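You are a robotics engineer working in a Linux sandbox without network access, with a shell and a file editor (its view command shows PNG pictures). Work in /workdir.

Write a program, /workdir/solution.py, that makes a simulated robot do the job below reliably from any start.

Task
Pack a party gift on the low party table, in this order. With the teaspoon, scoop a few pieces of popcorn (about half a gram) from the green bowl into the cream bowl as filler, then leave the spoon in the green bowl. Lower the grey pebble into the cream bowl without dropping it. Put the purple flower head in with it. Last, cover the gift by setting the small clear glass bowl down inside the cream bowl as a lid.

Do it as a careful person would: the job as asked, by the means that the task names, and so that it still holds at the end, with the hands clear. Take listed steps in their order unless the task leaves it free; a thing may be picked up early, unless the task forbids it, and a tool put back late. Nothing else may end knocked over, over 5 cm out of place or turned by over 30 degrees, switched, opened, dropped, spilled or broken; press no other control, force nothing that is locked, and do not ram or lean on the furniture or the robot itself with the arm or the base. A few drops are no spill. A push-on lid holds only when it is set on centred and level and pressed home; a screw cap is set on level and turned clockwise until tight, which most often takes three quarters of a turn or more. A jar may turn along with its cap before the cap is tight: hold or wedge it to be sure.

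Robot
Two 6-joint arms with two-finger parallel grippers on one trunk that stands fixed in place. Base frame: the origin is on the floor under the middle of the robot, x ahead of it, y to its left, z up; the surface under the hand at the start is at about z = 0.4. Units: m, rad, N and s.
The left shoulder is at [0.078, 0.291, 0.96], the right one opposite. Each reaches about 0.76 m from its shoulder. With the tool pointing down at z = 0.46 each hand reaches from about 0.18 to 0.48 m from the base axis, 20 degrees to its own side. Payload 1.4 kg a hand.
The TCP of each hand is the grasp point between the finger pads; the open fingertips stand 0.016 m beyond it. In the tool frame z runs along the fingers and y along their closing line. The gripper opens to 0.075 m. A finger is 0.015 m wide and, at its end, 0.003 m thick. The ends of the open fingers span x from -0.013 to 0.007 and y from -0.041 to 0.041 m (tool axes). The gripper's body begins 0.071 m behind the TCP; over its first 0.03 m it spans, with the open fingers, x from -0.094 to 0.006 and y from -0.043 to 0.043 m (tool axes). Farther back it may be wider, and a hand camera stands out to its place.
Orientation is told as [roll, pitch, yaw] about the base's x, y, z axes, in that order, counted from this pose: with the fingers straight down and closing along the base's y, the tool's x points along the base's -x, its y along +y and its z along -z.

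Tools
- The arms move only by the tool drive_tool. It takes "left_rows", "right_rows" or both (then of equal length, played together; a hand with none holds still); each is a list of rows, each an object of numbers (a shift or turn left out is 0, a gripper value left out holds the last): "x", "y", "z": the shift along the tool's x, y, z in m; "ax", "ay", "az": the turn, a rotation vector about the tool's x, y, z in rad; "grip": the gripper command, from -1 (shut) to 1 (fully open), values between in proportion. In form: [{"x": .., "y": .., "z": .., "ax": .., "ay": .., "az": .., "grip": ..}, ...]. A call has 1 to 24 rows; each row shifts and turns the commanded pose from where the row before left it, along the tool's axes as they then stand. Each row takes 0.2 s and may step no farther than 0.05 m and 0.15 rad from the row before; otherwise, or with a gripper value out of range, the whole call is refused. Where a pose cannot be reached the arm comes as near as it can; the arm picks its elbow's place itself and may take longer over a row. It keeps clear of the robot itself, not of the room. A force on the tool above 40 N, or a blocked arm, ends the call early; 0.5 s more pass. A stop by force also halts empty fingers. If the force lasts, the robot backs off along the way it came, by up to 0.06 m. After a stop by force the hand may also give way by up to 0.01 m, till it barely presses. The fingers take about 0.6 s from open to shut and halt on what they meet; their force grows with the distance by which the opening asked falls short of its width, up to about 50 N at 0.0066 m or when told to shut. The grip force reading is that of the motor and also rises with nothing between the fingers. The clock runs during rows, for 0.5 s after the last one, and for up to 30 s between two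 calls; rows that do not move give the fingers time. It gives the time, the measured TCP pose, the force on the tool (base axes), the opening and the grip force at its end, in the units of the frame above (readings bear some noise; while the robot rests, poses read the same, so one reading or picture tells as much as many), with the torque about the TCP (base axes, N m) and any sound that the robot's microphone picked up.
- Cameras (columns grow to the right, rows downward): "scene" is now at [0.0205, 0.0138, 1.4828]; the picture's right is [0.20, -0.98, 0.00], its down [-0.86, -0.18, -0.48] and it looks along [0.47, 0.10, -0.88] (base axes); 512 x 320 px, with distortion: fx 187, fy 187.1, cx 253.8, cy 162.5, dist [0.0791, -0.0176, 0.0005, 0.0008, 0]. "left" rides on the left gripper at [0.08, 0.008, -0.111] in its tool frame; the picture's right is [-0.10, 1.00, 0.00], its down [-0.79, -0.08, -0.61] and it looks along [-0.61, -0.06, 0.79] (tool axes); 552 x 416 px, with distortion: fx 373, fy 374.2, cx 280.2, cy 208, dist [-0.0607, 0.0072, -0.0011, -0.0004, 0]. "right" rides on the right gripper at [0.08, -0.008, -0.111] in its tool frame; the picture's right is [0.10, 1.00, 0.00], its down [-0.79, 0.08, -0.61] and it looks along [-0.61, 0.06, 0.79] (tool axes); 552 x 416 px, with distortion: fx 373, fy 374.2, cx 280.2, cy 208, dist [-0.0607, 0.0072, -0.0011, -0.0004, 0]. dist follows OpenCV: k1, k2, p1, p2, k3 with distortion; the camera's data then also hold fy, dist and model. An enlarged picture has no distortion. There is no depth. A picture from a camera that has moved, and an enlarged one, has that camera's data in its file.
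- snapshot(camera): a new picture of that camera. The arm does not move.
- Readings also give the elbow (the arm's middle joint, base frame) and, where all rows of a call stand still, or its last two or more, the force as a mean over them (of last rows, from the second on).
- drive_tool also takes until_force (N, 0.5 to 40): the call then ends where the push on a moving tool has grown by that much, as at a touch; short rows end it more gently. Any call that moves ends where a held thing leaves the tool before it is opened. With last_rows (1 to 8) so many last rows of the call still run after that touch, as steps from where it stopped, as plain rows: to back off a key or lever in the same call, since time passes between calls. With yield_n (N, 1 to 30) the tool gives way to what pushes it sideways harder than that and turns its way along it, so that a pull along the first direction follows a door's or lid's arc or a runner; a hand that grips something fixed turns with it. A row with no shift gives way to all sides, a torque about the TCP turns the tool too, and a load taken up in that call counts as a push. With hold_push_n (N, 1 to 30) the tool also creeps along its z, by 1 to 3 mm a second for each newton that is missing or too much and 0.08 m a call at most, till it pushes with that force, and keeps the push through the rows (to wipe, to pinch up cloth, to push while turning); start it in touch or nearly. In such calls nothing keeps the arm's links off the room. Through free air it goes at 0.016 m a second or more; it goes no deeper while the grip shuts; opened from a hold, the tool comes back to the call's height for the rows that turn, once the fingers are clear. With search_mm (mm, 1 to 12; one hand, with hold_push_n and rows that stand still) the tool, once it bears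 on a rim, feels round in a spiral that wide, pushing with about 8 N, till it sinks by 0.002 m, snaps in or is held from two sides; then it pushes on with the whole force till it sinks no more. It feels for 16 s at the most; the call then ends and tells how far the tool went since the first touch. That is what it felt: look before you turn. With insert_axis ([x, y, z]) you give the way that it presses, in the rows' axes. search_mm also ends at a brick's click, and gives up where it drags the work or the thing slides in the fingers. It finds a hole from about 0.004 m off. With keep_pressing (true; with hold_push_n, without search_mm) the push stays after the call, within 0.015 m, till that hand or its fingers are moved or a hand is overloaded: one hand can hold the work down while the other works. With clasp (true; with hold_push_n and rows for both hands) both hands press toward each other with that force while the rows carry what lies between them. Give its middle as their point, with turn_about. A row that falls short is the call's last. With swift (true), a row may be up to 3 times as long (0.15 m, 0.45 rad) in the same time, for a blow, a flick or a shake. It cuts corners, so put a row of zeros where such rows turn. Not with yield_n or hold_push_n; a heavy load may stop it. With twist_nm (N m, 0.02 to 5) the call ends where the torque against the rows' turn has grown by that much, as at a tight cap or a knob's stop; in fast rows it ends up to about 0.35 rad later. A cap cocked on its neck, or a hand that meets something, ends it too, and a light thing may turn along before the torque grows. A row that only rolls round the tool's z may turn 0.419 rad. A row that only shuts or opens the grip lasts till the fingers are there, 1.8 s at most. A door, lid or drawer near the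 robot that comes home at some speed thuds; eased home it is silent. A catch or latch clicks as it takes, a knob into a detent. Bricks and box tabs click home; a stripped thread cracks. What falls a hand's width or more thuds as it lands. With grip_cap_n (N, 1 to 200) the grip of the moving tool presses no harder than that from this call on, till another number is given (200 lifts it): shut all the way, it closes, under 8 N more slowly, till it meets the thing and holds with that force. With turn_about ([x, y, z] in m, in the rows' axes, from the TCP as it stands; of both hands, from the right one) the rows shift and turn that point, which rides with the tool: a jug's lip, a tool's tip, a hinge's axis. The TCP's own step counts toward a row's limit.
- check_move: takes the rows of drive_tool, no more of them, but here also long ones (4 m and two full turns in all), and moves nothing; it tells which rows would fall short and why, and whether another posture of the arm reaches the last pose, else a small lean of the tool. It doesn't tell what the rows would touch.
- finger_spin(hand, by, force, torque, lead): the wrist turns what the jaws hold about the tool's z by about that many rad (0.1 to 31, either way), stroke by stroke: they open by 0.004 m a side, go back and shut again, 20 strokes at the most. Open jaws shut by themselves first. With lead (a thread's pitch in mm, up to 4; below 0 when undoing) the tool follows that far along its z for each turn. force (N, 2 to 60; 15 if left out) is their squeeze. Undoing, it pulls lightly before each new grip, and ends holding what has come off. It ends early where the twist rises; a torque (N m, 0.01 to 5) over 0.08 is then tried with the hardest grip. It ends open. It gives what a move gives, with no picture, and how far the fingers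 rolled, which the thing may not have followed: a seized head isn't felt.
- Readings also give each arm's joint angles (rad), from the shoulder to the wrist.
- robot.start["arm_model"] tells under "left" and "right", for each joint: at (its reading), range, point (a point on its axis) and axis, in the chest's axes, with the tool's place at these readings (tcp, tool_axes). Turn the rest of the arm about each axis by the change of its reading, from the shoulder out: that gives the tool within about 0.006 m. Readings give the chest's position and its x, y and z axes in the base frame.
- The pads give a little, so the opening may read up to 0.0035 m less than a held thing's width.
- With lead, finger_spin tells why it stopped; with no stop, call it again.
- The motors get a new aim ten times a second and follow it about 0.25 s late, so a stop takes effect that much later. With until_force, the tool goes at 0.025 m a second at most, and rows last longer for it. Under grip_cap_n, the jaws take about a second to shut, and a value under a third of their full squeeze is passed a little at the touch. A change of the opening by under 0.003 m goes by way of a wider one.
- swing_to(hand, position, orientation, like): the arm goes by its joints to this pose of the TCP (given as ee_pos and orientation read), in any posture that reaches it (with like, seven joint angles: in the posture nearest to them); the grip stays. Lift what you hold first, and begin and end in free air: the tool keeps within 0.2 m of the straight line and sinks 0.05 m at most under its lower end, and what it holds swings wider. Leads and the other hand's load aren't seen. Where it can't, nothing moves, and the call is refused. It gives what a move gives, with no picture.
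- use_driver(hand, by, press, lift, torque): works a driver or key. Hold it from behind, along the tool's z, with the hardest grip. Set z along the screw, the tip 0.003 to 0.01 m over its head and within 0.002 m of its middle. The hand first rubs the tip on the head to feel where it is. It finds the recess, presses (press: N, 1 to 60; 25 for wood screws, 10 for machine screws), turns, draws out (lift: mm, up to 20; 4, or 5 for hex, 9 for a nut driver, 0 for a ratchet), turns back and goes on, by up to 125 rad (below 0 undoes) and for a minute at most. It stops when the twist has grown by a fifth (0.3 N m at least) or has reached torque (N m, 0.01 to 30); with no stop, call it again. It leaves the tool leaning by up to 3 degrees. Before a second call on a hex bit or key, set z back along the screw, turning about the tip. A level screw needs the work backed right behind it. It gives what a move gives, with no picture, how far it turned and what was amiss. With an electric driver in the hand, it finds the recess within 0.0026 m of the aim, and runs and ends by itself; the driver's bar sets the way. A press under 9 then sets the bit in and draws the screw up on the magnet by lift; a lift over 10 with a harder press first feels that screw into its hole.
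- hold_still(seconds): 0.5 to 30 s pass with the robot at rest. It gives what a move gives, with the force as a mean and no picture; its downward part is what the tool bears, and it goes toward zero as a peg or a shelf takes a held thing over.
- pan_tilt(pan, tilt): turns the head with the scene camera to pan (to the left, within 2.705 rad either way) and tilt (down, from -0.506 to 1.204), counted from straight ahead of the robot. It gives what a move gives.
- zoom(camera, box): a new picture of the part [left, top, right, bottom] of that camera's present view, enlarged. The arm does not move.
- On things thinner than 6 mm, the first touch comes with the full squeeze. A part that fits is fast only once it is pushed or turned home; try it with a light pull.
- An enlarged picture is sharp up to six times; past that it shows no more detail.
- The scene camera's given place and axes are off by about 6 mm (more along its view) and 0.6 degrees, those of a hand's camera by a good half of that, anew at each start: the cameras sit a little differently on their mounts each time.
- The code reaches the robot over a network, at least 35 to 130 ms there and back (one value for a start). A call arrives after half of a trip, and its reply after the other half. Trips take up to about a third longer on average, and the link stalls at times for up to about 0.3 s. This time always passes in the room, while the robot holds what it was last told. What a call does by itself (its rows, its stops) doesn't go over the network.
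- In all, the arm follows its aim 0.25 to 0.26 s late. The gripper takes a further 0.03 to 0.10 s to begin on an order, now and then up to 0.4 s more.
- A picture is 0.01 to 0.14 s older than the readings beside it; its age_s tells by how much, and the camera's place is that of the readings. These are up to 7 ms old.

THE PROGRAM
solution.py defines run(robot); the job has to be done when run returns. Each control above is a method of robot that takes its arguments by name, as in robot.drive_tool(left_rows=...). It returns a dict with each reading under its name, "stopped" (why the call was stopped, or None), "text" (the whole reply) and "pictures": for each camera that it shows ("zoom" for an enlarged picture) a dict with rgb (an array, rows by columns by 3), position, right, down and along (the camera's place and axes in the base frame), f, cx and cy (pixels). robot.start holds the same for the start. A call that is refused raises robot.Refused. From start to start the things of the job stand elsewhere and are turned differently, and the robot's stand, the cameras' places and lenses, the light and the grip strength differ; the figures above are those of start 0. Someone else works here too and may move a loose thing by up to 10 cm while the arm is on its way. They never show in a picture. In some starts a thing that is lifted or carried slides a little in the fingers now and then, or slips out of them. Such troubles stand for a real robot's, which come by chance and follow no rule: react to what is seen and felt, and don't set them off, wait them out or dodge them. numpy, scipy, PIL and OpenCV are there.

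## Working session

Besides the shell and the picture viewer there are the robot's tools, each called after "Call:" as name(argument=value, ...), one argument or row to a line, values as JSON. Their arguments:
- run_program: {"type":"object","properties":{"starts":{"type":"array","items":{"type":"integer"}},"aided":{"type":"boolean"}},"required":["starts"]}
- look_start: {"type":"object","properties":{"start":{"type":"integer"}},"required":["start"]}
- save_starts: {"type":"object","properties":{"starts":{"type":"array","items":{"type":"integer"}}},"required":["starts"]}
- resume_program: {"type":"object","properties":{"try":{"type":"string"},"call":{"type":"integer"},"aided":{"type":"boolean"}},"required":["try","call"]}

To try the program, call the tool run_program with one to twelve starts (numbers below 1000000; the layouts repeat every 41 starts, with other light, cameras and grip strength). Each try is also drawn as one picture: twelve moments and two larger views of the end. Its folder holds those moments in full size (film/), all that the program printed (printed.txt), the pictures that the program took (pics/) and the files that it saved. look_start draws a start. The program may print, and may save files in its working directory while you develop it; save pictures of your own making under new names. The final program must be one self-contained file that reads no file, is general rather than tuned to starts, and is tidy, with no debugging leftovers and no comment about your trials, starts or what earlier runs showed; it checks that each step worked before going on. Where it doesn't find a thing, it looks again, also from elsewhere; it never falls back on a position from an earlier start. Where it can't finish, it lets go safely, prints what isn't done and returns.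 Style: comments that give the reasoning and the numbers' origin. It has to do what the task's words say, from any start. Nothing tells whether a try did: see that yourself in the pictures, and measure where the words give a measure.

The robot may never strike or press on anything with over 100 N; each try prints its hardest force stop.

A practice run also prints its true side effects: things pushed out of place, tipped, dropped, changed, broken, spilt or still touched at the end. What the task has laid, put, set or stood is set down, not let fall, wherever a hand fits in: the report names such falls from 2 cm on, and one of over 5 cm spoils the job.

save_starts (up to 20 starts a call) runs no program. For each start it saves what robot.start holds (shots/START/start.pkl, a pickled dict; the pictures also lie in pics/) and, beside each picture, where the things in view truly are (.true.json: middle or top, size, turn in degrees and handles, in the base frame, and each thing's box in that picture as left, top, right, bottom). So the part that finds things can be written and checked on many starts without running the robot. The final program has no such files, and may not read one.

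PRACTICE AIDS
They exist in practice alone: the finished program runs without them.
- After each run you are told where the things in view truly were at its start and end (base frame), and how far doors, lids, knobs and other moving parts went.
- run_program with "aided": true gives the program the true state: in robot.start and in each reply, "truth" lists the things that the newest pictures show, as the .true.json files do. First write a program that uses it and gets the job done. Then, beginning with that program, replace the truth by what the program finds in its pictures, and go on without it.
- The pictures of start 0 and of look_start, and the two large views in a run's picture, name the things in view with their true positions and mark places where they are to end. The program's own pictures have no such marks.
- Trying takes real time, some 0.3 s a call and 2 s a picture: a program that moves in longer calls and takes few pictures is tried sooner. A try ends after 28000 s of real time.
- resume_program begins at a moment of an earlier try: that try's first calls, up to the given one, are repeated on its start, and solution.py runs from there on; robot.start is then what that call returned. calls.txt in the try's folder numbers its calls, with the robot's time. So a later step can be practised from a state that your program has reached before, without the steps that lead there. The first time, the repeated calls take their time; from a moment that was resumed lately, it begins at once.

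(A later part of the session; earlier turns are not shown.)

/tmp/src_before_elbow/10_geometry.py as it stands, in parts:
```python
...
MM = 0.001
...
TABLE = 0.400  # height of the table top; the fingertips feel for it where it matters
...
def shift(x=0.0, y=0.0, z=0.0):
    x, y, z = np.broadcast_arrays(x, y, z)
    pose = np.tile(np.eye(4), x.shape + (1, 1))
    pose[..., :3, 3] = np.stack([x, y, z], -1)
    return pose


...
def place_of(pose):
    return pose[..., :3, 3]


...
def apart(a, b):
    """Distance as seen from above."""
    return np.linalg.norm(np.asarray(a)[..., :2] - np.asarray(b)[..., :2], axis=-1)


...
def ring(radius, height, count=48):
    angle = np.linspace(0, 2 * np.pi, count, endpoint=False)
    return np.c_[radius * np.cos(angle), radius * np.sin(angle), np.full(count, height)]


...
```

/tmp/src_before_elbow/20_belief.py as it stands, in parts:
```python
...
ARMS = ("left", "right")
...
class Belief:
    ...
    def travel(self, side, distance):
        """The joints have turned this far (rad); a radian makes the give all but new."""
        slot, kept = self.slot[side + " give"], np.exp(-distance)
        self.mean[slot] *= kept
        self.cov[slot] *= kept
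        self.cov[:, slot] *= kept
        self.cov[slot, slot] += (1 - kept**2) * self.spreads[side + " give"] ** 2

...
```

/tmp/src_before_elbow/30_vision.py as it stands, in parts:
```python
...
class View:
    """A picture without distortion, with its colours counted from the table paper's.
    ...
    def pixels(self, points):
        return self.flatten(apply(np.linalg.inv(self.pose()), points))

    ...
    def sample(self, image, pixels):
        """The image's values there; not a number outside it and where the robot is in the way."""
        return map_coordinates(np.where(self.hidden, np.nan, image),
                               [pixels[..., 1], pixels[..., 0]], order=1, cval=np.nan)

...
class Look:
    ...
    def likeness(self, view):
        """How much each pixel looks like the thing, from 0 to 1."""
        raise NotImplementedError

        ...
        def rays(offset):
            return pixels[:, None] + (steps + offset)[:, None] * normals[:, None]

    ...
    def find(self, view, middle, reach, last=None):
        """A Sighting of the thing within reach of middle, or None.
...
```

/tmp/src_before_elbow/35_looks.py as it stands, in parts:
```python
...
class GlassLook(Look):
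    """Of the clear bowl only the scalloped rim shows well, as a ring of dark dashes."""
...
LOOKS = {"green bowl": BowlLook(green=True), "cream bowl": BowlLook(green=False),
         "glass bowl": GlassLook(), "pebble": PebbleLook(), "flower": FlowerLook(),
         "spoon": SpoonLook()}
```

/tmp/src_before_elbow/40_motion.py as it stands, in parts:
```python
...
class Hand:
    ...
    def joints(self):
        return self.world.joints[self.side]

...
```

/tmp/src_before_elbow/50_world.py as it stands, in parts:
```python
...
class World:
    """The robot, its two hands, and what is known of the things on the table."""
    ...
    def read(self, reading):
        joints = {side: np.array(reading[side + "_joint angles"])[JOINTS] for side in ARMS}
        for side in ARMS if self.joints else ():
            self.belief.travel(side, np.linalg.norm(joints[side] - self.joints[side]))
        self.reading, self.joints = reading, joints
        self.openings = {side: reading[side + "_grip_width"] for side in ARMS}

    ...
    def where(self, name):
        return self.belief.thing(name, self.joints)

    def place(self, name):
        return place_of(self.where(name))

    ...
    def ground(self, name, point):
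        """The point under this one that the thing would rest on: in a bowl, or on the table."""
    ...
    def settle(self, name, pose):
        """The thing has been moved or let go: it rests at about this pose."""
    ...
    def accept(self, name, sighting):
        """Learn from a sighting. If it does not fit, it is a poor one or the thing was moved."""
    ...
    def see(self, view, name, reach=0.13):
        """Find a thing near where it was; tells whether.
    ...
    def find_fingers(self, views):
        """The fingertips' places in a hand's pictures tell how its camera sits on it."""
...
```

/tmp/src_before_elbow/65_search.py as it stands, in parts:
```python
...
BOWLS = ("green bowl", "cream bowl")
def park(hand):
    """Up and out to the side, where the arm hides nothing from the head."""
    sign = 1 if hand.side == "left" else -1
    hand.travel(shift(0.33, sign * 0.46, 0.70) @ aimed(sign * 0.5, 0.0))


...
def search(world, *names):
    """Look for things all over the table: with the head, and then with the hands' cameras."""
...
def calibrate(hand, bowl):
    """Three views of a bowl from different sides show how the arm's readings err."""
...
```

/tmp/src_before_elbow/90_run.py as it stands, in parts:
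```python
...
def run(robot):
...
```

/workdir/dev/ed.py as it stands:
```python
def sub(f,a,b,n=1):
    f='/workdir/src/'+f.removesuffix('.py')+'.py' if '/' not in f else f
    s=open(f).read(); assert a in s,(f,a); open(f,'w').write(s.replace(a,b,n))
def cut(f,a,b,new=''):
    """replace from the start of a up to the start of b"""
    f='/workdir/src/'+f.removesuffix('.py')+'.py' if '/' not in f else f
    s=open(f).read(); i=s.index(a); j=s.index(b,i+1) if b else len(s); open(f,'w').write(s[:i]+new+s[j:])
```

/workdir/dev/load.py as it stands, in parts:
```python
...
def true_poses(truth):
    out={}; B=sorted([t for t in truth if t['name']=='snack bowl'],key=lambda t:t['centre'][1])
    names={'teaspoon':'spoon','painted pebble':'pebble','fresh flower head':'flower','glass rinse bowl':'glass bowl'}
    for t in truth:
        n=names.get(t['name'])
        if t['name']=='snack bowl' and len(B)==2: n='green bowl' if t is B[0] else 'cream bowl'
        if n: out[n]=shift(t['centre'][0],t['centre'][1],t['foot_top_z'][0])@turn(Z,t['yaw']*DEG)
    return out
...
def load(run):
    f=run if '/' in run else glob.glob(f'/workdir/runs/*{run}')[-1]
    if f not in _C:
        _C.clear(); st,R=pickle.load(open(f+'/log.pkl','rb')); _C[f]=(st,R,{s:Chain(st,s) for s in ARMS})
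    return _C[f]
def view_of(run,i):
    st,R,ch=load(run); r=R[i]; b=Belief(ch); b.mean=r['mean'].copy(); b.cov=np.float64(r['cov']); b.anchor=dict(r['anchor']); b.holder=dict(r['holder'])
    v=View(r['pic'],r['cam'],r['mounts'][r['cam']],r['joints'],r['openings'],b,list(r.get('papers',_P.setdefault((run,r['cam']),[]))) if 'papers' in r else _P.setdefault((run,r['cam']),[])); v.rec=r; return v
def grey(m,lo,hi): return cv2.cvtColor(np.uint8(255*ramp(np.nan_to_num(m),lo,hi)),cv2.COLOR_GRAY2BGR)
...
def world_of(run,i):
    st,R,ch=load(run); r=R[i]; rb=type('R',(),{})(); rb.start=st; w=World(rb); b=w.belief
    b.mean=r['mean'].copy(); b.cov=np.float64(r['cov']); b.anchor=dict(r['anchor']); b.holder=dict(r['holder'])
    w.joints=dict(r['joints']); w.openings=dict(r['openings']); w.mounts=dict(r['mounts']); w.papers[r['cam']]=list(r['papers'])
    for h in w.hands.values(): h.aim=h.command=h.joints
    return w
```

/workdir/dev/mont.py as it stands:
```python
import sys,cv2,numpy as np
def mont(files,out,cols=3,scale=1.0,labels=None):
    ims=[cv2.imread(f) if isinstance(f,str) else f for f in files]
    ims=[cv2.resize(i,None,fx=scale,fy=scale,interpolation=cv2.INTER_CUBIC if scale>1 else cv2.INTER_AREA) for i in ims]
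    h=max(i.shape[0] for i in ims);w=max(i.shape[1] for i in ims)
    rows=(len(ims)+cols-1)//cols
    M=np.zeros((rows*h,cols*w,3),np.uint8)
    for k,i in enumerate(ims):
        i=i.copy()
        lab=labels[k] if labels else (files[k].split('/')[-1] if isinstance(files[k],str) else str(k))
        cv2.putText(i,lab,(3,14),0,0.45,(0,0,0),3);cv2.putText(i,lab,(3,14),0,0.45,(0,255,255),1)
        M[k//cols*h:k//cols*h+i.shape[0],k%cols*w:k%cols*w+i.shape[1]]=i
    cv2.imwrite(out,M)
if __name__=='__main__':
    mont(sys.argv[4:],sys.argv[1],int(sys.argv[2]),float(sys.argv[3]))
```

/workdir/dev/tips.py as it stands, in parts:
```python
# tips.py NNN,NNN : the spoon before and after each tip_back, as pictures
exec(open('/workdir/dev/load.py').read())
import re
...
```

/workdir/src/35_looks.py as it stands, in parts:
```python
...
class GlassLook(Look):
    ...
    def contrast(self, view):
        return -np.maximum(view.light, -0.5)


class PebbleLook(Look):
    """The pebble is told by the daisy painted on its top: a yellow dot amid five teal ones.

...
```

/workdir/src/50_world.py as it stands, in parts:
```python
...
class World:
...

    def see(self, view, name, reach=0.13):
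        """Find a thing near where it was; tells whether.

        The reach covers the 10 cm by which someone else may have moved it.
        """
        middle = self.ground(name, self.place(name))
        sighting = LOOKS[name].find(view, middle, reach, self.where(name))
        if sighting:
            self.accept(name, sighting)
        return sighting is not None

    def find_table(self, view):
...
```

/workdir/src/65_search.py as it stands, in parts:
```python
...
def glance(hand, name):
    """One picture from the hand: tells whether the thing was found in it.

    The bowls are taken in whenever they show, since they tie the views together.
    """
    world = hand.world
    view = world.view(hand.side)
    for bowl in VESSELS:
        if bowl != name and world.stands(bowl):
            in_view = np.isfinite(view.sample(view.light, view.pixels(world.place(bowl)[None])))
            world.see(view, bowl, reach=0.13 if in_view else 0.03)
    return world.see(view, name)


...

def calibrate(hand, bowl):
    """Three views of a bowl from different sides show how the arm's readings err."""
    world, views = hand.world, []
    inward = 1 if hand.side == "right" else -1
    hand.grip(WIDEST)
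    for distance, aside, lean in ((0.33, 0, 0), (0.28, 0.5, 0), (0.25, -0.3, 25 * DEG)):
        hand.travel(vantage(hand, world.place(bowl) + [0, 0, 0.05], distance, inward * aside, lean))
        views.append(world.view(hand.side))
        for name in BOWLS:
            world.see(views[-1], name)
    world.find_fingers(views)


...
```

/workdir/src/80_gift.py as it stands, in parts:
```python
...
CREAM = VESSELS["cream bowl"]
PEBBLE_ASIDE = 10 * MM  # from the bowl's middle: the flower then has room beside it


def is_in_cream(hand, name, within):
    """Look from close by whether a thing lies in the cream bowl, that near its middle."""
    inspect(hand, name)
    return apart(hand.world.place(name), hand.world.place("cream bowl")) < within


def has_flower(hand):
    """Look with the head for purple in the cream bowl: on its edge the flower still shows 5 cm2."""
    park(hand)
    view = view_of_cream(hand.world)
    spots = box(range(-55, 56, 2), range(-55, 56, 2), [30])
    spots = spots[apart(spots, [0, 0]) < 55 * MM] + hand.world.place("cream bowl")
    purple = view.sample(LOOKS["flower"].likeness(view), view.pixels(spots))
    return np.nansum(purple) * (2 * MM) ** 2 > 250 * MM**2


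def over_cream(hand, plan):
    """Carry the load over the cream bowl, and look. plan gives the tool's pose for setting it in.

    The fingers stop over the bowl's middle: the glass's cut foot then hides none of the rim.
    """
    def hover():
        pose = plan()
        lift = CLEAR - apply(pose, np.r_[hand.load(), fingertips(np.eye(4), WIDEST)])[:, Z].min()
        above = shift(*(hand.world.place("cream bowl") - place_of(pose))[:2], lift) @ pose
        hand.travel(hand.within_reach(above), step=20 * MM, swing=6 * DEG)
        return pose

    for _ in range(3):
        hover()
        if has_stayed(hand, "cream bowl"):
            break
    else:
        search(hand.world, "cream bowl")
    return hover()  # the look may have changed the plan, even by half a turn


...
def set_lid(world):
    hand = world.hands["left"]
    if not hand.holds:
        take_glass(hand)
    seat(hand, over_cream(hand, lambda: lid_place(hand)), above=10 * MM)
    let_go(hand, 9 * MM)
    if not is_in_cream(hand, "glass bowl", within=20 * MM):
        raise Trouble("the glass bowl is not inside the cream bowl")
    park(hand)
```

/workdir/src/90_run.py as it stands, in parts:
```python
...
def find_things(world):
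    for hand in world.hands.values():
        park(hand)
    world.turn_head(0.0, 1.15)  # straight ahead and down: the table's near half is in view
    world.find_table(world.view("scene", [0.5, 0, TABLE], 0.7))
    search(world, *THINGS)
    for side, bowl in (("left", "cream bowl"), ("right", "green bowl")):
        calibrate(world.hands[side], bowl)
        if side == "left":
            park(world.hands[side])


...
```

View /tmp/m.png

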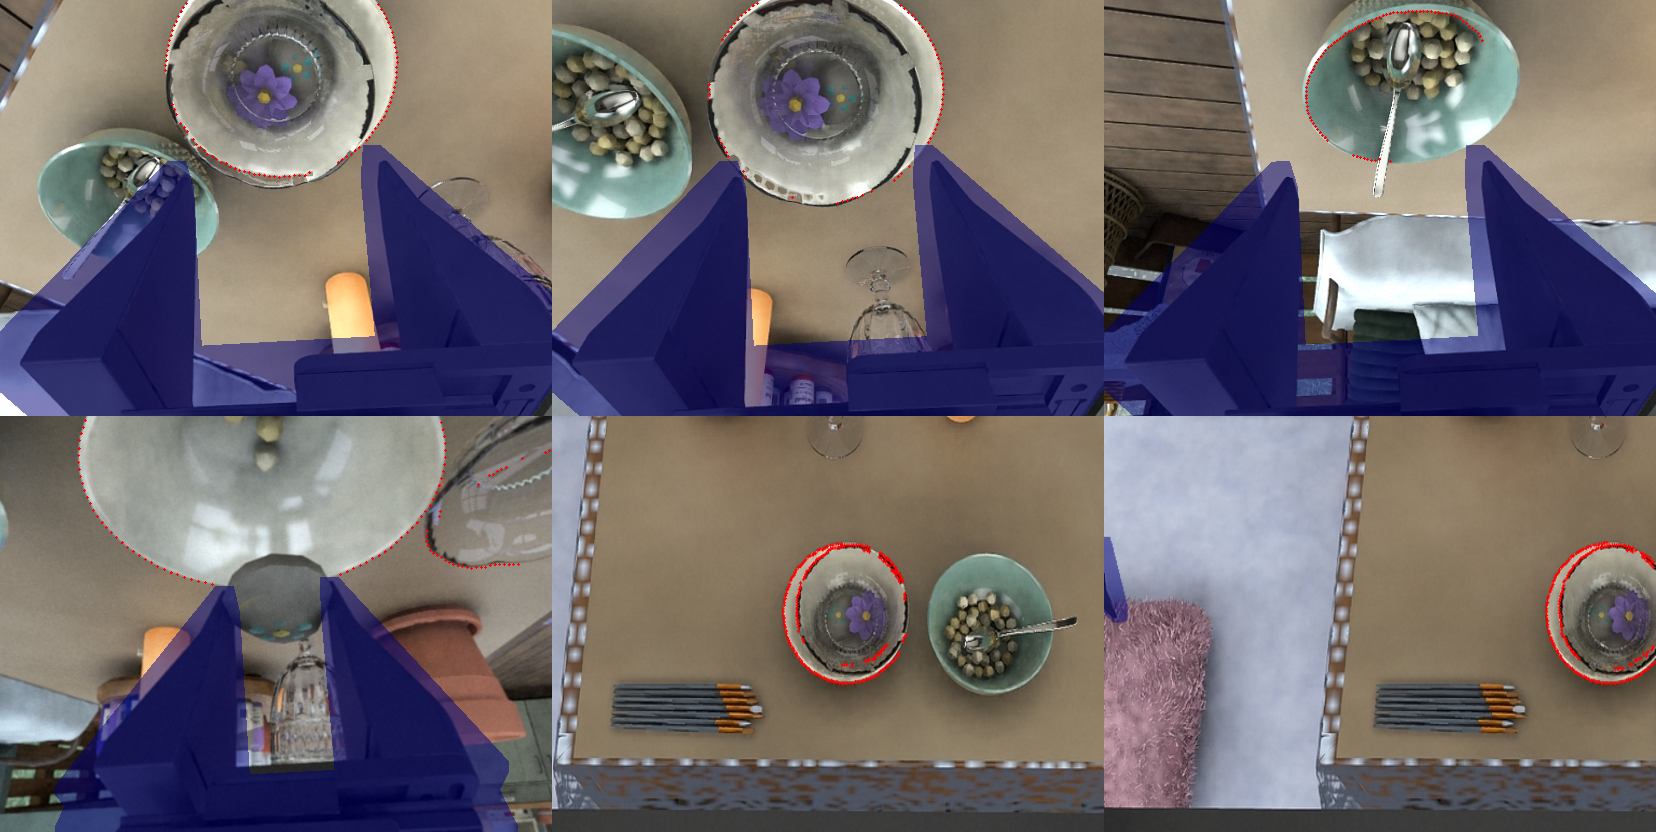

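```bash
cd /workdir; cat > /tmp/rej.py <<'EOF'
import glob,re
import numpy as np
for f in sorted(glob.glob('/workdir/runs/03[03458]_start*/log.txt')):
    L=open(f).read().split('\n'); pic=''
    for a,b in zip(L,L[1:]):
        if ' PIC ' in a: pic=a[7:]
        m=re.search(r'learn (.* bowl) REJ shown (\S+) share (\S+).*-> \[(.*)\]',a)
        if m:
            n=re.search(r'learn '+m[1]+r' (\S+) .*-> \[(.*)\]',b)
            if n:
                d=np.array(n[2].split(),float)-np.array(m[4].split(),float)
                if np.hypot(*d[:2])>10: print(f.split('/')[-2],pic,m[1],m[2],m[3],n[1],np.round(d[:2]))
EOF
python3 /tmp/rej.py; cat > /tmp/lid.py <<'EOF'
exec(open('/workdir/dev/load.py').read())
from multiprocessing import Pool
def job(run):
    try: st,R,ch=load(run)
    except Exception: return []
    out=[]
    hf=[i for i,r in enumerate(R) if 'has_flower' in r['tag']]
    for kind,i in [('neg',hf[-1] if hf else None),('pos',len(R)-1 if R[-1]['tag']=='END' else None)]:
        if i is None: continue
        v=view_of(run,i); w=world_of(run,i); w.see(v,'cream bowl'); c=w.place('cream bowl')
        s=LOOKS['glass bowl'].find(v,w.ground('glass bowl',c),0.03,shift(*w.ground('glass bowl',c)))
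        # spokes
        P=np.stack([ring(r*MM,60*MM,72) for r in range(40,59,2)],1)+c
        T=v.sample(v.texture,v.pixels(P)); 
        Lg=v.sample(v.light,v.pixels(P))
        out.append((kind,run.split('/')[-1],i,None if s is None else (round(s.share,2),round(s.score,2),round(apart(place_of(s.pose),c)*1e3)),round(np.mean(np.nanmax(T,1)>0.03),2),round(np.mean(np.nanmax(T,1)>0.05),2),round(float(np.nanmedian(np.nanmax(T,1))),3)))
    return out
with Pool(6) as p: R=sum(p.map(job,sorted(glob.glob('/workdir/runs/03[03458]_start*'))),[])
for k in('neg','pos'):
    print(k); print(' | '.join(' '.join(map(str,r[1:])).replace('np.float64','').replace('_start',':') for r in R if r[0]==k))
EOF
nproc; timeout 400 python3 /tmp/lid.py
```

```text
030_start123003 PIC 50 left over_cream/has_stayed glass bowl 0.83 0.91 ok [ -8. -14.]
030_start123003 PIC 54 left take_flower/inspect glass bowl 0.36 0.96 ok [ 7. 18.]
030_start41001 PIC 69 left take_glass/has_stayed glass bowl 0.74 0.85 ok [ 16. -50.]
030_start533008 PIC 58 left take_glass/has_stayed glass bowl 0.39 0.91 ok [50. 32.]
030_start697012 PIC 54 left take_glass/has_stayed glass bowl 0.35 0.88 ok [ 30. -81.]
033_start82055 PIC 51 left take_glass/has_stayed glass bowl 0.35 1.00 ok [46. 40.]
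033_start82097 PIC 90 left take_pebble/inspect glass bowl 0.75 0.81 ok [8. 6.]
033_start82223 PIC 49 left take_glass/has_stayed glass bowl 0.97 0.80 ok [ 70. -62.]
033_start82307 PIC 30 right pour/has_stayed cream bowl 0.81 0.92 ok [ 0. 10.]
033_start82307 PIC 31 scene scoop_popcorn/popcorn_in_cream cream bowl 1.00 1.00 ok [  0. -11.]
033_start82349 PIC 5 left find_things/calibrate green bowl 0.93 0.80 ok [-21.  52.]
033_start82349 PIC 7 left find_things/calibrate green bowl 0.61 0.91 ok [ 21. -27.]
034_start127701 PIC 58 left take_glass/inspect glass bowl 0.67 0.82 ok [ 64. -60.]
034_start129429 PIC 32 left take_flower/has_stayed glass bowl 0.83 0.78 ok [-6. 16.]
035_start127413 PIC 75 scene inspect/search glass bowl 1.00 0.89 REJ [-48. 178.]
035_start128277 PIC 67 scene inspect/search glass bowl 1.00 0.90 REJ [  4. 207.]
035_start128853 PIC 65 scene inspect/search glass bowl 1.00 0.89 REJ [-11. 210.]
035_start129429 PIC 68 scene inspect/search glass bowl 1.00 0.87 REJ [-23. 210.]
035_start129429 PIC 72 left take_glass/inspect glass bowl 0.46 0.77 ok [-12.  84.]
035_start37 PIC 91 scene inspect/search glass bowl 1.00 0.90 ok [ -9. 210.]
038_start164038 PIC 33 left over_cream/has_stayed glass bowl 0.46 0.56 ok [40. -2.]
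038_start164038 PIC 33 left over_cream/has_stayed cream bowl 0.54 0.84 REJ [ 23. -12.]
038_start164038 PIC 39 left take_flower/inspect glass bowl 0.56 0.91 ok [-34.  10.]
038_start165462 PIC 5 left find_things/calibrate cream bowl 1.00 0.99 REJ [-14. -20.]
038_start165462 PIC 27 scene scoop_popcorn/popcorn_in_cream cream bowl 1.00 0.99 ok [-12.  27.]
038_start165462 PIC 32 right pour/has_stayed cream bowl 0.83 0.89 ok [ 12. -24.]
038_start165462 PIC 34 scene scoop_popcorn/popcorn_in_cream cream bowl 1.00 0.99 ok [-12.  26.]
038_start165462 PIC 74 right pour/has_stayed cream bowl 0.84 0.89 ok [ 11. -25.]
038_start165462 PIC 76 scene scoop_popcorn/popcorn_in_cream cream bowl 1.00 1.00 ok [-12.  26.]
038_start165462 PIC 91 scene take_spoon/has_spoon green bowl 1.00 1.00 ok [-12.  28.]
038_start165462 PIC 99 right go_through_green/has_stayed cream bowl 0.57 0.97 ok [ 10. -25.]
038_start165462 PIC 99 right go_through_green/has_stayed green bowl 0.39 1.00 ok [ 11. -26.]
038_start165462 PIC 100 scene scoop_popcorn/popcorn_in_cream cream bowl 1.00 0.99 ok [-10.  25.]
038_start165462 PIC 110 right pour/has_stayed cream bowl 0.83 0.86 ok [ 11. -25.]
038_start165462 PIC 112 scene scoop_popcorn/popcorn_in_cream cream bowl 1.00 1.00 ok [-12.  26.]
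038_start165462 PIC 115 scene leave_spoon/has_spoon green bowl 1.00 0.99 ok [-10.  27.]
038_start165462 PIC 119 left over_cream/has_stayed cream bowl 0.52 0.84 ok [ 14. -14.]
038_start165462 PIC 122 scene put_flower/has_flower cream bowl 1.00 0.98 ok [-15.  14.]
038_start165462 PIC 124 left take_flower/inspect glass bowl 0.32 0.60 REJ [12. -1.]
038_start165462 PIC 131 left over_cream/has_stayed cream bowl 0.79 1.00 ok [ 15. -14.]
038_start165462 PIC 133 scene put_flower/has_flower cream bowl 1.00 0.99 ok [-16.  14.]
038_start165462 PIC 134 left take_glass/inspect glass bowl 0.76 0.93 ok [ 62. -78.]
038_start165462 PIC 137 left over_cream/has_stayed cream bowl 0.54 0.88 ok [ 12. -13.]
038_start165462 PIC 139 left is_in_cream/inspect green bowl 0.41 1.00 ok [ 22. -12.]
038_start165760 PIC 22 right pour/has_stayed glass bowl 0.79 0.60 ok [-20.  -8.]
038_start165760 PIC 34 left take_pebble/inspect glass bowl 0.82 0.87 ok [13.  8.]
2
neg
030:123003 57 None 0.42 0.32 0.016 | 030:205004 48 None 0.4 0.21 0.02 | 030:287005 49 None 0.39 0.25 0.025 | 030:369006 43 None 0.35 0.11 0.021 | 030:41000 37 None 0.21 0.04 0.012 | 030:41001 67 None 0.56 0.31 0.032 | 030:451007 61 None 0.36 0.28 0.015 | 030:533008 56 None 0.38 0.33 0.016 | 030:615009 50 None 0.32 0.24 0.011 | 030:697012 52 None 0.38 0.24 0.015 | 030:779013 58 None 0.5 0.43 0.029 | 030:82002 40 None 0.36 0.28 0.021 | 033:82055 62 None 0.39 0.32 0.011 | 033:82097 99 ((0.57), 0.28, 5) 0.49 0.42 0.026 | 033:82139 50 None 0.31 0.28 0.013 | 033:82181 42 None 0.29 0.25 0.011 | 033:82223 47 None 0.35 0.26 0.012 | 033:82265 55 None 0.31 0.14 0.014 | 033:82307 62 None 0.32 0.28 0.012 | 033:82349 50 None 0.42 0.22 0.026 | 033:82391 40 None 0.39 0.25 0.022 | 033:82433 44 None 0.33 0.25 0.014 | 033:82475 66 None 0.33 0.28 0.009 | 033:82517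 47 None 0.39 0.25 0.016 | 034:127115 42 None 0.29 0.24 0.011 | 034:127413 53 None 0.36 0.22 0.014 | 034:127701 57 None 0.31 0.29 0.01 | 034:127989 44 None 0.29 0.22 0.011 | 034:128277 37 None 0.31 0.21 0.013 | 034:128565 51 None 0.24 0.19 0.008 | 034:128853 45 None 0.33 0.12 0.017 | 034:129141 60 None 0.38 0.18 0.013 | 034:129429 34 None 0.42 0.33 0.021 | 034:129717 45 None 0.36 0.17 0.021 | 034:130005 55 None 0.26 0.18 0.014 | 034:130293 51 None 0.43 0.26 0.024 | 035:127413 68 None 0.31 0.18 0.013 | 035:128277 60 None 0.42 0.26 0.021 | 035:128853 58 None 0.26 0.18 0.009 | 035:129429 60 None 0.31 0.22 0.012 | 035:37 84 None 0.44 0.38 0.017 | 035:38 69 None 0.18 0.11 0.008 | 038:164038 42 None 0.36 0.28 0.017 | 038:164320 44 None 0.17 0.11 0.01 | 038:164611 47 None 0.32 0.21 0.018 | 038:164891 66 None 0.4 0.31 0.01 | 038:165163 58 None 0.28 0.19 0.01 | 038:165462 133 None 0.43 0.22 0.019 | 038:165760 43 None 0.26 0.19 0.011 | 038:166042 46 None 0.19 0.15 0.01
pos
030:123003 62 ((0.67), 0.46, 6) 0.88 0.78 0.126 | 030:205004 53 ((0.91), 0.24, 8) 0.88 0.58 0.066 | 030:287005 54 ((0.86), 0.51, 4) 0.83 0.75 0.111 | 030:369006 48 ((0.94), 0.26, 12) 0.86 0.65 0.095 | 030:41000 42 ((0.9), 0.4, 8) 0.9 0.71 0.122 | 030:41001 74 ((0.74), 0.34, 7) 0.96 0.86 0.129 | 030:451007 66 ((0.82), 0.52, 9) 0.88 0.83 0.103 | 030:533008 63 ((0.73), 0.53, 9) 0.9 0.75 0.116 | 030:615009 55 ((0.73), 0.56, 12) 0.93 0.86 0.132 | 030:697012 59 ((0.89), 0.63, 8) 0.9 0.81 0.118 | 030:779013 63 ((0.98), 0.35, 6) 0.82 0.71 0.13 | 030:82002 45 ((0.78), 0.39, 8) 0.85 0.69 0.117 | 033:82055 67 ((0.76), 0.5, 9) 0.89 0.78 0.122 | 033:82097 104 ((0.8), 0.3, 10) 0.69 0.56 0.066 | 033:82139 55 ((0.75), 0.4, 5) 0.78 0.58 0.071 | 033:82181 47 ((0.61), 0.57, 19) 0.75 0.58 0.082 | 033:82223 54 ((0.76), 0.58, 6) 0.82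 0.68 0.096 | 033:82265 60 ((0.89), 0.31, 6) 0.93 0.74 0.1 | 033:82307 67 ((0.62), 0.52, 2) 0.75 0.58 0.074 | 033:82349 55 ((0.91), 0.4, 5) 0.79 0.65 0.066 | 033:82391 45 ((0.82), 0.38, 4) 0.81 0.71 0.135 | 033:82433 49 ((0.89), 0.41, 2) 0.82 0.76 0.095 | 033:82475 80 ((0.72), 0.5, 5) 0.68 0.6 0.105 | 033:82517 52 ((0.94), 0.43, 6) 0.78 0.61 0.094 | 034:127115 47 ((0.74), 0.58, 9) 0.83 0.69 0.114 | 034:127413 58 ((0.76), 0.54, 8) 0.82 0.6 0.094 | 034:127701 63 ((0.71), 0.53, 7) 0.79 0.68 0.082 | 034:127989 49 ((0.78), 0.53, 10) 0.88 0.81 0.095 | 034:128277 42 ((0.9), 0.37, 6) 0.82 0.6 0.092 | 034:128565 56 ((0.73), 0.47, 9) 0.69 0.61 0.165 | 034:128853 50 ((0.97), 0.26, 8) 0.85 0.62 0.075 | 034:129141 65 ((0.84), 0.44, 11) 0.76 0.69 0.14 | 034:129429 39 ((0.76), 0.38, 5) 0.81 0.72 0.13 | 034:129717 50 ((0.91), 0.31, 10) 0.92 0.74 0.125 | 034:130005 60 ((0.84), 0.36, 8) 0.92 0.74 0.065 | 034:130293 57 ((0.82), 0.58, 6) 0.86 0.82 0.17 | 035:127413 80 ((0.85), 0.32, 6) 0.75 0.57 0.099 | 035:128277 72 ((0.89), 0.4, 6) 0.86 0.79 0.095 | 035:128853 70 ((0.73), 0.46, 7) 0.79 0.6 0.102 | 035:129429 77 ((0.67), 0.36, 8) 0.85 0.67 0.067 | 035:37 96 ((0.95), 0.39, 6) 0.9 0.82 0.13 | 035:38 72 None 0.19 0.12 0.009 | 038:164038 48 ((0.7), 0.45, 5) 0.78 0.6 0.096 | 038:164320 50 ((0.76), 0.54, 6) 0.86 0.75 0.098 | 038:164611 59 ((0.91), 0.36, 11) 0.86 0.75 0.11 | 038:164891 71 ((0.64), 0.39, 8) 0.74 0.68 0.117 | 038:165163 63 ((0.58), 0.59, 6) 0.76 0.57 0.089 | 038:165462 140 ((0.91), 0.46, 7) 0.89 0.78 0.123 | 038:165760 48 ((0.75), 0.44, 5) 0.65 0.6 0.113 | 038:166042 52 ((0.73), 0.4, 2) 0.64 0.57 0.121
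```

```bash
cd /workdir; sed -n 120,136p src/30_vision.py; python3 - <<'EOF'
import glob,re,collections
D=collections.defaultdict(list)
for f in sorted(glob.glob('/workdir/runs/03[03458]_start*/log.txt')):
    for a in open(f):
        if ' PIC ' in a: pic=' '.join(a.split()[3:])
        m=re.search(r'learn glass bowl (\S+) shown (\S+) share (\S+)',a)
        if m: D[pic].append(float(m[3]))
for k,v in D.items(): print(k,len(v),sorted(v)[:9])
EOF
awk '$1<60' runs/038_start165462/log.txt | grep -E 'PIC|learn' | cut -c1-150 | head -50
```

```text
    """What a thing looks like, and how to find it in a view.

    Finding has two stages: a template of its outline is laid over the view as
    seen on a level plane, and from the best place the outline is drawn onto the
    picture's edges.
    """

    cell = 2 * MM  # of the level map
    band = 10 * MM  # width of the surround that has to look different
    border = 1.0  # how far in from the outline the thing has its look
    yaws = np.zeros(1)
    least_score = 0.3
    least_share = 0.75  # of the outline in view that has to lie on edges
    known_share = 1.0  # and the share that does where the thing is known to be
    least_step = 0.3
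    roughness = 0.3 * MM  # how far the true outline may lie from the model's
    convex = True
scene find_things/search 50 [0.72, 0.72, 0.74, 0.74, 0.76, 0.88, 0.88, 0.88, 0.89]
right pour/has_stayed 55 [0.56, 0.56, 0.56, 0.58, 0.58, 0.58, 0.59, 0.59, 0.6]
left take_pebble/inspect 59 [0.81, 0.81, 0.81, 0.81, 0.81, 0.86, 0.86, 0.87, 0.87]
left take_pebble/has_stayed 56 [0.56, 0.58, 0.61, 0.62, 0.66, 0.66, 0.69, 0.69, 0.69]
left over_cream/has_stayed 29 [0.56, 0.56, 0.56, 0.58, 0.59, 0.69, 0.72, 0.73, 0.73]
left take_flower/inspect 56 [0.6, 0.6, 0.71, 0.74, 0.78, 0.8, 0.81, 0.83, 0.85]
left take_glass/inspect 86 [0.56, 0.56, 0.73, 0.73, 0.76, 0.77, 0.77, 0.77, 0.78]
left take_glass/has_stayed 83 [0.78, 0.78, 0.79, 0.8, 0.8, 0.8, 0.8, 0.81, 0.81]
left is_in_cream/inspect 52 [0.56, 0.58, 0.58, 0.6, 0.67, 0.68, 0.68, 0.69, 0.7]
left take_flower/has_stayed 15 [0.67, 0.67, 0.68, 0.69, 0.74, 0.74, 0.75, 0.75, 0.78]
scene inspect/search 11 [0.68, 0.87, 0.87, 0.89, 0.89, 0.89, 0.89, 0.9, 0.9]
   5.1 PIC 0 scene find_things
   5.1 PIC 1 scene find_things
   7.0 PIC 2 scene find_things/search
   7.0 PIC 3 scene find_things/search
   7.0 PIC 4 scene find_things/search
   7.0   learn green bowl ok shown 1.00 share 1.00 d [ 2.2 -0.7 -6.4] [ 0.   0.1 -0. ] -> [ 405.9 -136.2  400. ] -0
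   7.0   learn cream bowl ok shown 1.00 share 0.99 d [-0.1 -0.1  1. ] [ 0.1  0.  -0. ] -> [368.6  47.4 400. ] -0
   7.0   learn glass bowl REJ shown 1.00 share 0.74 d [0. 0. 0.] [-0. -0.  0.] -> [493.9 198.6 400. ] 0
   7.0   learn pebble ok shown 1.00 share 1.00 d [-0.2  0.1  0.1] [ 0.3 -0.2 -0.7] -> [490.6 198.5 404.5] 0
   7.0   learn flower ok shown 1.00 share 1.00 d [-0.7 -0.2  0.7] [ 0.1 -0.1 -0. ] -> [611.9 254.7 400. ] -0
   7.0   learn spoon ok shown 1.00 share 0.92 d [-0.1 -0.5  0.2] [ 0.  -0.   0.8] -> [ 579.3 -312.   400. ] -107
  15.0 PIC 5 left find_things/calibrate
  15.0   learn green bowl ok shown 0.41 share 0.78 d [-2.7  8.1 24.2] [-0.2 -5.5 -4.3] -> [ 385.  -124.3  400. ] 0
  15.0   learn cream bowl REJ shown 1.00 share 0.99 d [ 0.  0. -0.] [-0. -0.  0.] -> [347.6  60.8 400. ] -0
  15.0   learn cream bowl REJ shown 1.00 share 0.99 d [0. 0. 0.] [ 0. -0.  0.] -> [333.5  40.3 400. ] 0
  18.7 PIC 6 left find_things/calibrate
  18.7   learn green bowl REJ shown 1.00 share 1.00 d [-0.  0.  0.] [-0. -0.  0.] -> [ 385.  -124.3  400. ] 0
  18.7   learn green bowl REJ shown 1.00 share 1.00 d [-0.  0.  0.] [0. 0. 0.] -> [ 383.5 -128.5  400. ] 0
  18.7   learn cream bowl ok shown 0.86 share 0.93 d [ -0.2  -6.  -17.9] [-1.7  3.8  1.4] -> [353.4  36.4 399.9] 0
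  22.5 PIC 7 left find_things/calibrate
  22.5   learn cream bowl ok shown 0.98 share 0.98 d [ 0.7  4.4 -3.5] [-0.5  3.   1.5] -> [364.9  41.2 399.9] 0
  30.5 PIC 8 right find_things/calibrate
  30.5   learn green bowl ok shown 0.96 share 1.00 d [ 22.4 -10.4   1.6] [-0.3  0.2 -0.1] -> [ 406.9 -135.1  400. ] -0
  30.5   learn cream bowl ok shown 0.66 share 0.99 d [-6.4  3.6  0.3] [ 0.2 -0.1  1. ] -> [361.2  43.5 399.8] 0
  33.4 PIC 9 right find_things/calibrate
  33.4   learn green bowl ok shown 0.88 share 1.00 d [ 0.1 -4.9 -0.5] [-0.3  0.   0.1] -> [ 409.9 -138.5  400. ] -0
  33.4   learn cream bowl ok shown 0.54 share 0.63 d [ 0.5  0.6 -0. ] [ 0.  -0.2  0.1] -> [362.1  44.  399.8] 0
  37.1 PIC 10 right find_things/calibrate
  37.1   learn green bowl ok shown 0.99 share 1.00 d [ 0.5 -0.8  3.3] [-0.6 -0.3  0.9] -> [ 408.  -137.9  400. ] -0
  37.1   learn cream bowl ok shown 0.32 share 1.00 d [-0.  -0.   0.1] [-0.1  0.1  0. ] -> [364.1  46.8 399.9] 0
  42.3 PIC 11 right take_spoon/inspect
  42.3   learn spoon REJ shown 1.00 share 0.88 d [-0.  0.  0.] [-0.  0. -0.] -> [ 561.7 -282.1  400. ] -107
  42.3   learn spoon ok shown 1.00 share 0.88 d [-0.1 -0.  -0. ] [ 0.  -0.   0.6] -> [ 583.2 -317.1  400. ] -106
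  45.7 PIC 12 right take_spoon/inspect
  45.7   learn spoon ok shown 1.00 share 0.78 d [1.  1.3 0.4] [ 0.1 -0.4 -0.3] -> [ 583.2 -316.8  400. ] -106
  52.0 PIC 13 right draw_in/has_stayed
  52.0   learn spoon ok shown 0.41 share 0.86 d [ 1.7  1.1 -1.3] [-0.  -0.3  0. ] -> [ 584.7 -317.2  400. ] -106
```

```bash
cd /workdir; cat src/20_belief.py
```

```text
# --------------------------------------------------------------------------- belief

ARMS = ("left", "right")
THINGS = ("green bowl", "cream bowl", "glass bowl", "pebble", "flower", "spoon")

# Standard deviations of a thing's shift and turn along its own axes.
ON_TABLE = np.array([30 * MM, 30 * MM, 0.4 * MM, 0.2 * DEG, 0.2 * DEG, 20 * DEG])
IN_BOWL = np.array([30 * MM, 30 * MM, 1.5 * MM, 4 * DEG, 4 * DEG, 20 * DEG])
ANYHOW = np.array([30 * MM, 30 * MM, 15 * MM, 20 * DEG, 20 * DEG, 20 * DEG])


def jacobian(function, at, which):
    value = function(at)
    steps = np.eye(len(at))[which] * 1e-5
    return value, np.transpose([function(at + step) - value for step in steps]) / 1e-5


class Belief:
    """A Kalman filter over all that the readings and the first guesses get wrong.

    Every entry has six numbers. An arm has its joints' zero errors, and a part
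    that changes with the posture ("give"). A camera has the error of its mount,
    a thing the offset from the pose at which it was first put down here.
    """

    def __init__(self, chains):
        spreads = {"scene camera": [6 * MM, 6 * MM, 10 * MM] + [0.6 * DEG] * 3}
        for side in ARMS:
            spreads[side] = [1.2 * DEG] * 3 + [2 * DEG] * 3  # adds up to the stated 2-6 degrees
            spreads[side + " give"] = [0.25 * DEG] * 6
            spreads[side + " camera"] = [3.5 * MM, 3.5 * MM, 6 * MM] + [0.35 * DEG] * 3
        spreads.update({name: ON_TABLE for name in THINGS})
        self.slot = {name: np.arange(6) + 6 * k for k, name in enumerate(spreads)}
        self.spreads = {name: np.array(spread) for name, spread in spreads.items()}
        self.mean = np.zeros(6 * len(spreads))
        self.cov = np.diag(np.concatenate(list(spreads.values())) ** 2)
        self.chains = chains
        self.anchor = {}  # a thing's pose, in the base frame or in its holder's tool frame
        self.holder = {}

    def entry(self, name, state=None):
        return (self.mean if state is None else state)[self.slot[name]]

    def joint_error(self, side, state=None):
        return self.entry(side, state) + self.entry(side + " give", state)

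    def tool(self, side, joints, state=None):
        return self.chains[side].forward(joints[side] + self.joint_error(side, state))

    def thing(self, name, joints, state=None):
        pose = self.anchor[name] @ nudge(self.entry(name, state))
        return self.tool(self.holder[name], joints, state) @ pose if self.holder[name] else pose

    def put(self, name, pose, spread, holder=None):
        """Start afresh with a thing: it is at about this pose."""
        slot = self.slot[name]
        self.anchor[name], self.holder[name] = pose, holder
        self.mean[slot] = self.cov[slot] = self.cov[:, slot] = 0
        self.cov[slot, slot] = np.square(spread)

    def travel(self, side, distance):
        """The joints have turned this far (rad); a radian makes the give all but new."""
        slot, kept = self.slot[side + " give"], np.exp(-distance)
        self.mean[slot] *= kept
        self.cov[slot] *= kept
        self.cov[:, slot] *= kept
        self.cov[slot, slot] += (1 - kept**2) * self.spreads[side + " give"] ** 2

    def update(self, misfit, names, limit=np.inf):
        """Take in a measurement, unless it is too unlikely (chi-square over limit).

        misfit gives, for a state, the measurement's errors in standard deviations;
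        names are the entries that it depends on.
        """
        which = np.concatenate([self.slot[name] for name in dict.fromkeys(names)])
        prior, state = self.cov[np.ix_(which, which)], self.mean
        for _ in range(3):
            errors, slope = jacobian(misfit, state, which)
            weight = slope.T @ slope
            soften = np.linalg.inv(np.eye(len(which)) + weight @ prior)
            pull = soften @ slope.T @ (slope @ (state - self.mean)[which] - errors)
            state = self.mean + self.cov[:, which] @ pull
        if pull @ prior @ pull + np.sum(misfit(state) ** 2) > limit:
            return False
        self.mean = state
        self.cov = self.cov - self.cov[:, which] @ soften @ weight @ self.cov[which]
        self.cov = (self.cov + self.cov.T) / 2
        return True
```

```bash
cd /workdir; python3 - <<'EOF'
exec(open('dev/ed.py').read())
sub('50_world','''    def see(self, view, name, reach=0.13):
        """Find a thing near where it was; tells whether.

        The reach covers the 10 cm by which someone else may have moved it.
        """
        middle = self.ground(name, self.place(name))
        sighting = LOOKS[name].find(view, middle, reach, self.where(name))
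        if sighting:
            self.accept(name, sighting)
        return sighting is not None
''','''    def see(self, view, name, reach=0.13, in_passing=False):
        """Find a thing near where it was; tells whether.

        The reach covers the 10 cm by which someone else may have moved it. What is seen in
        passing has to fit better: at the picture's edge, a false outline is easily traced.
        """
        look, middle = LOOKS[name], self.ground(name, self.place(name))
        sighting = look.find(view, middle, reach, self.where(name))
        if not sighting or in_passing and sighting.share < look.least_share + 0.1:
            return False
        self.accept(name, sighting)
        return True
''')
sub('65_search','''reach=0.13 if in_view else 0.03)''','''reach=0.13 if in_view else 0.03, in_passing=True)''')
sub('65_search','''def calibrate(hand, bowl):
    """Three views of a bowl from different sides show how the arm's readings err."""''','''def calibrate(hand, bowl, other):
    """Three views of a bowl, with the other beside it, show how the arm's readings err."""''')
sub('65_search','''        for name in BOWLS:
            world.see(views[-1], name)
''','''        world.see(views[-1], bowl)
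        world.see(views[-1], other, in_passing=True)
''')
sub('90_run','''    for side, bowl in (("left", "cream bowl"), ("right", "green bowl")):
        calibrate(world.hands[side], bowl)
        if side == "left":
            park(world.hands[side])
''','''    calibrate(world.hands["left"], "cream bowl", "green bowl")
    park(world.hands["left"])
    calibrate(world.hands["right"], "green bowl", "cream bowl")
''')
sub('35_looks','''        return -np.maximum(view.light, -0.5)
''','''        return -np.maximum(view.light, -0.5)

    def clean(self, view, rays):
        return view.sample(view.green, rays(-4)) < 0.06  # the green bowl's rim is of like size
''')
sub('80_gift','''def over_cream(hand, plan):''','''def has_lid(hand):
    """Look with the head whether the glass's rim lies amid the cream bowl's."""
    world = hand.world
    park(hand)
    view = world.view("scene", world.place("cream bowl") + [0, 0, 0.03], 0.3)
    return (world.see(view, "cream bowl") and world.see(view, "glass bowl")
            and apart(world.place("glass bowl"), world.place("cream bowl")) < LID_ASIDE)


def over_cream(hand, plan):''')
sub('80_gift','''    if not is_in_cream(hand, "glass bowl", within=20 * MM):''','''    if not (has_lid(hand) or is_in_cream(hand, "glass bowl", within=LID_ASIDE)):''')
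sub('80_gift','''the flower then has room beside it
''','''the flower then has room beside it
LID_ASIDE = 20 * MM  # at most: the glass has 7 mm of play, and may lean on the flower
''')
EOF
cat > /tmp/cal.py <<'EOF'
exec(open('/workdir/dev/load.py').read())
from multiprocessing import Pool
_l=World.learn
def learn(self,n,s):
    ok=_l(self,n,s); self.rej+=not ok; return ok
World.learn=learn; World.rej=0
def job(run):
    st,R,ch=load(run); I=[i for i,r in enumerate(R) if 'calibrate' in r['tag']][:6]
    w=world_of(run,I[0]); views=[]; pap={}
    for i in I:
        r=R[i]
        for s in ARMS: w.belief.travel(s,np.linalg.norm(r['joints'][s]-w.joints[s]))
        w.joints=dict(r['joints'])
        v=View(r['pic'],r['cam'],r['mounts'][r['cam']],r['joints'],r['openings'],w.belief,list(r['papers'])); views.append(v)
        a,b=BOWLS if r['cam']=='right' else BOWLS[::-1]
        w.see(v,a); w.see(v,b,in_passing=True)
        if len(views)==3: w.find_fingers(views); views=[]
    old=world_of(run,I[-1]+1); o='%s rej%d d%.0f'%(run.split('start')[1],w.rej,max(apart(w.place(b),old.place(b)) for b in BOWLS)*1e3)
    # glass in the first search
    for i in (3,4):
        v=view_of(run,i); s=LOOKS['glass bowl'].find(v,np.array([0.47,(i-3)*0.26,TABLE]),0.24)
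        o+=' -' if s is None else ' %.2f@%.0f'%(s.share,apart(place_of(s.pose),old.place('glass bowl'))*1e3)
    if R[-1]['tag']=='END':
        w=world_of(run,len(R)-1); r=R[-1]; v=View(r['pic'],r['cam'],r['mounts'][r['cam']],r['joints'],r['openings'],w.belief,list(r['papers']))
        w.settle('glass bowl',shift(*w.place('cream bowl')+[0.002,-0.002,0]))
        ok=w.see(v,'cream bowl') and w.see(v,'glass bowl'); o+=' lid %s %.0f'%(int(ok),apart(w.place('glass bowl'),w.place('cream bowl'))*1e3)
    return o
with Pool(2) as p: print(' | '.join(p.map(job,sorted(glob.glob('/workdir/runs/03[03458]_start*')))))
for i in (53,54,55):
    v=view_of('038_start164611',i); s=LOOKS['glass bowl'].find(v,np.array([0.47,(i-54)*0.26,TABLE]),0.24); print(None if s is None else (place_of(s.pose),s.share,s.score))
EOF
time timeout 550 python3 /tmp/cal.py
```

```text
123003 rej0 d0 0.91@16 0.90@16 lid 1 6 | 205004 rej0 d0 0.62@23 0.59@23 lid 1 5 | 287005 rej0 d0 0.89@23 0.89@23 lid 1 5 | 369006 rej0 d0 0.90@10 0.90@10 lid 1 10 | 41000 rej0 d0 0.66@19 0.69@19 lid 1 7 | 41001 rej0 d2 0.90@14 0.90@14 lid 1 9 | 451007 rej0 d0 0.91@15 0.91@15 lid 1 9 | 533008 rej0 d0 0.91@12 0.89@12 lid 1 9 | 615009 rej0 d0 0.90@4 0.90@4 lid 1 12 | 697012 rej0 d1 0.90@15 0.90@15 lid 1 8 | 779013 rej0 d0 0.91@24 0.91@24 lid 1 5 | 82002 rej0 d0 0.91@14 0.71@32 lid 1 8 | 82055 rej0 d0 0.89@7 0.89@7 lid 1 9 | 82097 rej0 d0 - 0.76@9 lid 1 6 | 82139 rej0 d0 0.89@13 0.64@11 lid 1 4 | 82181 rej0 d0 0.90@14 0.89@15 lid 1 4 | 82223 rej0 d1 0.93@27 0.92@27 lid 1 5 | 82265 rej0 d0 0.89@7 0.89@7 lid 1 6 | 82307 rej0 d0 - - lid 1 2 | 82349 rej0 d7 0.88@12 0.77@251 lid 1 4 | 82391 rej0 d0 0.94@14 0.92@14 lid 1 3 | 82433 rej0 d0 0.88@26 0.90@26 lid 1 1 | 82475 rej0 d0 0.92@5 0.73@14 lid 1 5 | 82517 rej0 d0 0.89@8 0.89@8 lid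 1 5 | 127115 rej0 d0 - 0.79@13 lid 1 9 | 127413 rej0 d0 0.91@10 0.90@10 lid 1 7 | 127701 rej0 d1 0.91@11 0.93@11 lid 1 7 | 127989 rej0 d0 - 0.91@12 lid 1 9 | 128277 rej0 d0 0.70@28 0.86@267 lid 1 6 | 128565 rej0 d0 - 0.72@19 lid 1 9 | 128853 rej0 d0 0.89@10 0.89@10 lid 1 7 | 129141 rej0 d1 0.95@27 0.94@27 lid 1 11 | 129429 rej0 d1 0.89@10 0.90@10 lid 1 6 | 129717 rej0 d0 0.91@9 0.93@9 lid 1 9 | 130005 rej0 d0 0.90@24 0.90@24 lid 1 7 | 130293 rej0 d0 0.91@23 0.94@23 lid 1 6 | 127413 rej0 d1 0.91@11 0.89@10 lid 1 5 | 128277 rej0 d0 0.70@28 0.87@266 lid 1 5 | 128853 rej0 d0 0.90@10 0.91@10 lid 1 7 | 129429 rej0 d0 0.89@9 0.90@9 lid 1 8 | 37 rej0 d0 0.61@20 0.60@22 lid 1 6 | 38 rej0 d0 0.91@11 0.92@11 lid 0 3 | 164038 rej0 d0 0.91@9 0.91@9 lid 1 5 | 164320 rej0 d0 0.88@6 0.89@6 lid 1 6 | 164611 rej0 d4 0.94@10 0.61@17 lid 1 9 | 164891 rej0 d1 - 0.91@14 lid 1 9 | 165163 rej0 d0 0.90@25 0.90@25 lid 1 7 | 165462 rej0 d6 0.93@16 0.91@16 lid 1 7 | 165760 rej0 d0 0.76@26 0.73@24 lid 1 4 | 166042 rej0 d1 0.74@22 0.75@22 lid 1 1
None
None
None
real	0m37.683s
user	1m5.407s
sys	0m2.356s
```

```bash
cd /workdir; cat > /tmp/gl.py <<'EOF'
exec(open('/workdir/dev/load.py').read())
from multiprocessing import Pool
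V={'none':lambda self,view,rays:True,
   'new':lambda self,view,rays:~(view.sample(LOOKS['green bowl'].likeness(view),rays(-4))>0.5),
   'cur':GlassLook.clean}
def job(run):
    st,R,ch=load(run); old=world_of(run,12); o=[]
    for k in V:
        GlassLook.clean=V[k]; F=[]
        for i in (2,3,4):
            v=view_of(run,i); F.append(LOOKS['glass bowl'].find(v,np.array([0.47,(i-3)*0.26,TABLE]),0.24))
        s=max(filter(None,F),key=lambda s:s.score*s.share*s.shown,default=None)
        o.append('-' if s is None else '%.2f@%.0f'%(s.share,apart(place_of(s.pose),old.place('glass bowl'))*1e3))
    return run.split('start')[1]+' '+(' '.join(o) if len(set(o))>1 else '=')
with Pool(2) as p: print(' | '.join(p.map(job,sorted(glob.glob('/workdir/runs/03[0348]_start*')))))
for k in V:
  GlassLook.clean=V[k]
  for i in (53,54,55,56):
    v=view_of('038_start164611',i); s=LOOKS['glass bowl'].find(v,np.array([0.47,(i-54)*0.26,TABLE]) if i<56 else np.array([.42,-.19,TABLE]),0.24); print(k,None if s is None else (place_of(s.pose),s.share,s.score))
EOF
time timeout 550 python3 /tmp/gl.py
```

```text
123003 = | 205004 = | 287005 = | 369006 = | 41000 = | 41001 = | 451007 = | 533008 = | 615009 = | 697012 = | 779013 = | 82002 = | 82055 = | 82097 = | 82139 = | 82181 = | 82223 = | 82265 = | 82307 = | 82349 = | 82391 = | 82433 = | 82475 = | 82517 = | 127115 = | 127413 = | 127701 = | 127989 = | 128277 = | 128565 = | 128853 = | 129141 = | 129429 = | 129717 = | 130005 = | 130293 = | 164038 = | 164320 = | 164611 = | 164891 = | 165163 = | 165462 = | 165760 = | 166042 =
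none (array([ 0.41, -0.21,  0.39]), np.float64(0.6571428571428571), 0.3576701581478119)
none (array([ 0.41, -0.21,  0.39]), np.float64(0.6785714285714286), 0.34673160314559937)
none None
none None
new None
new None
new None
new None
cur None
cur None
cur None
cur None
real	0m14.376s
user	0m23.043s
sys	0m2.568s
```

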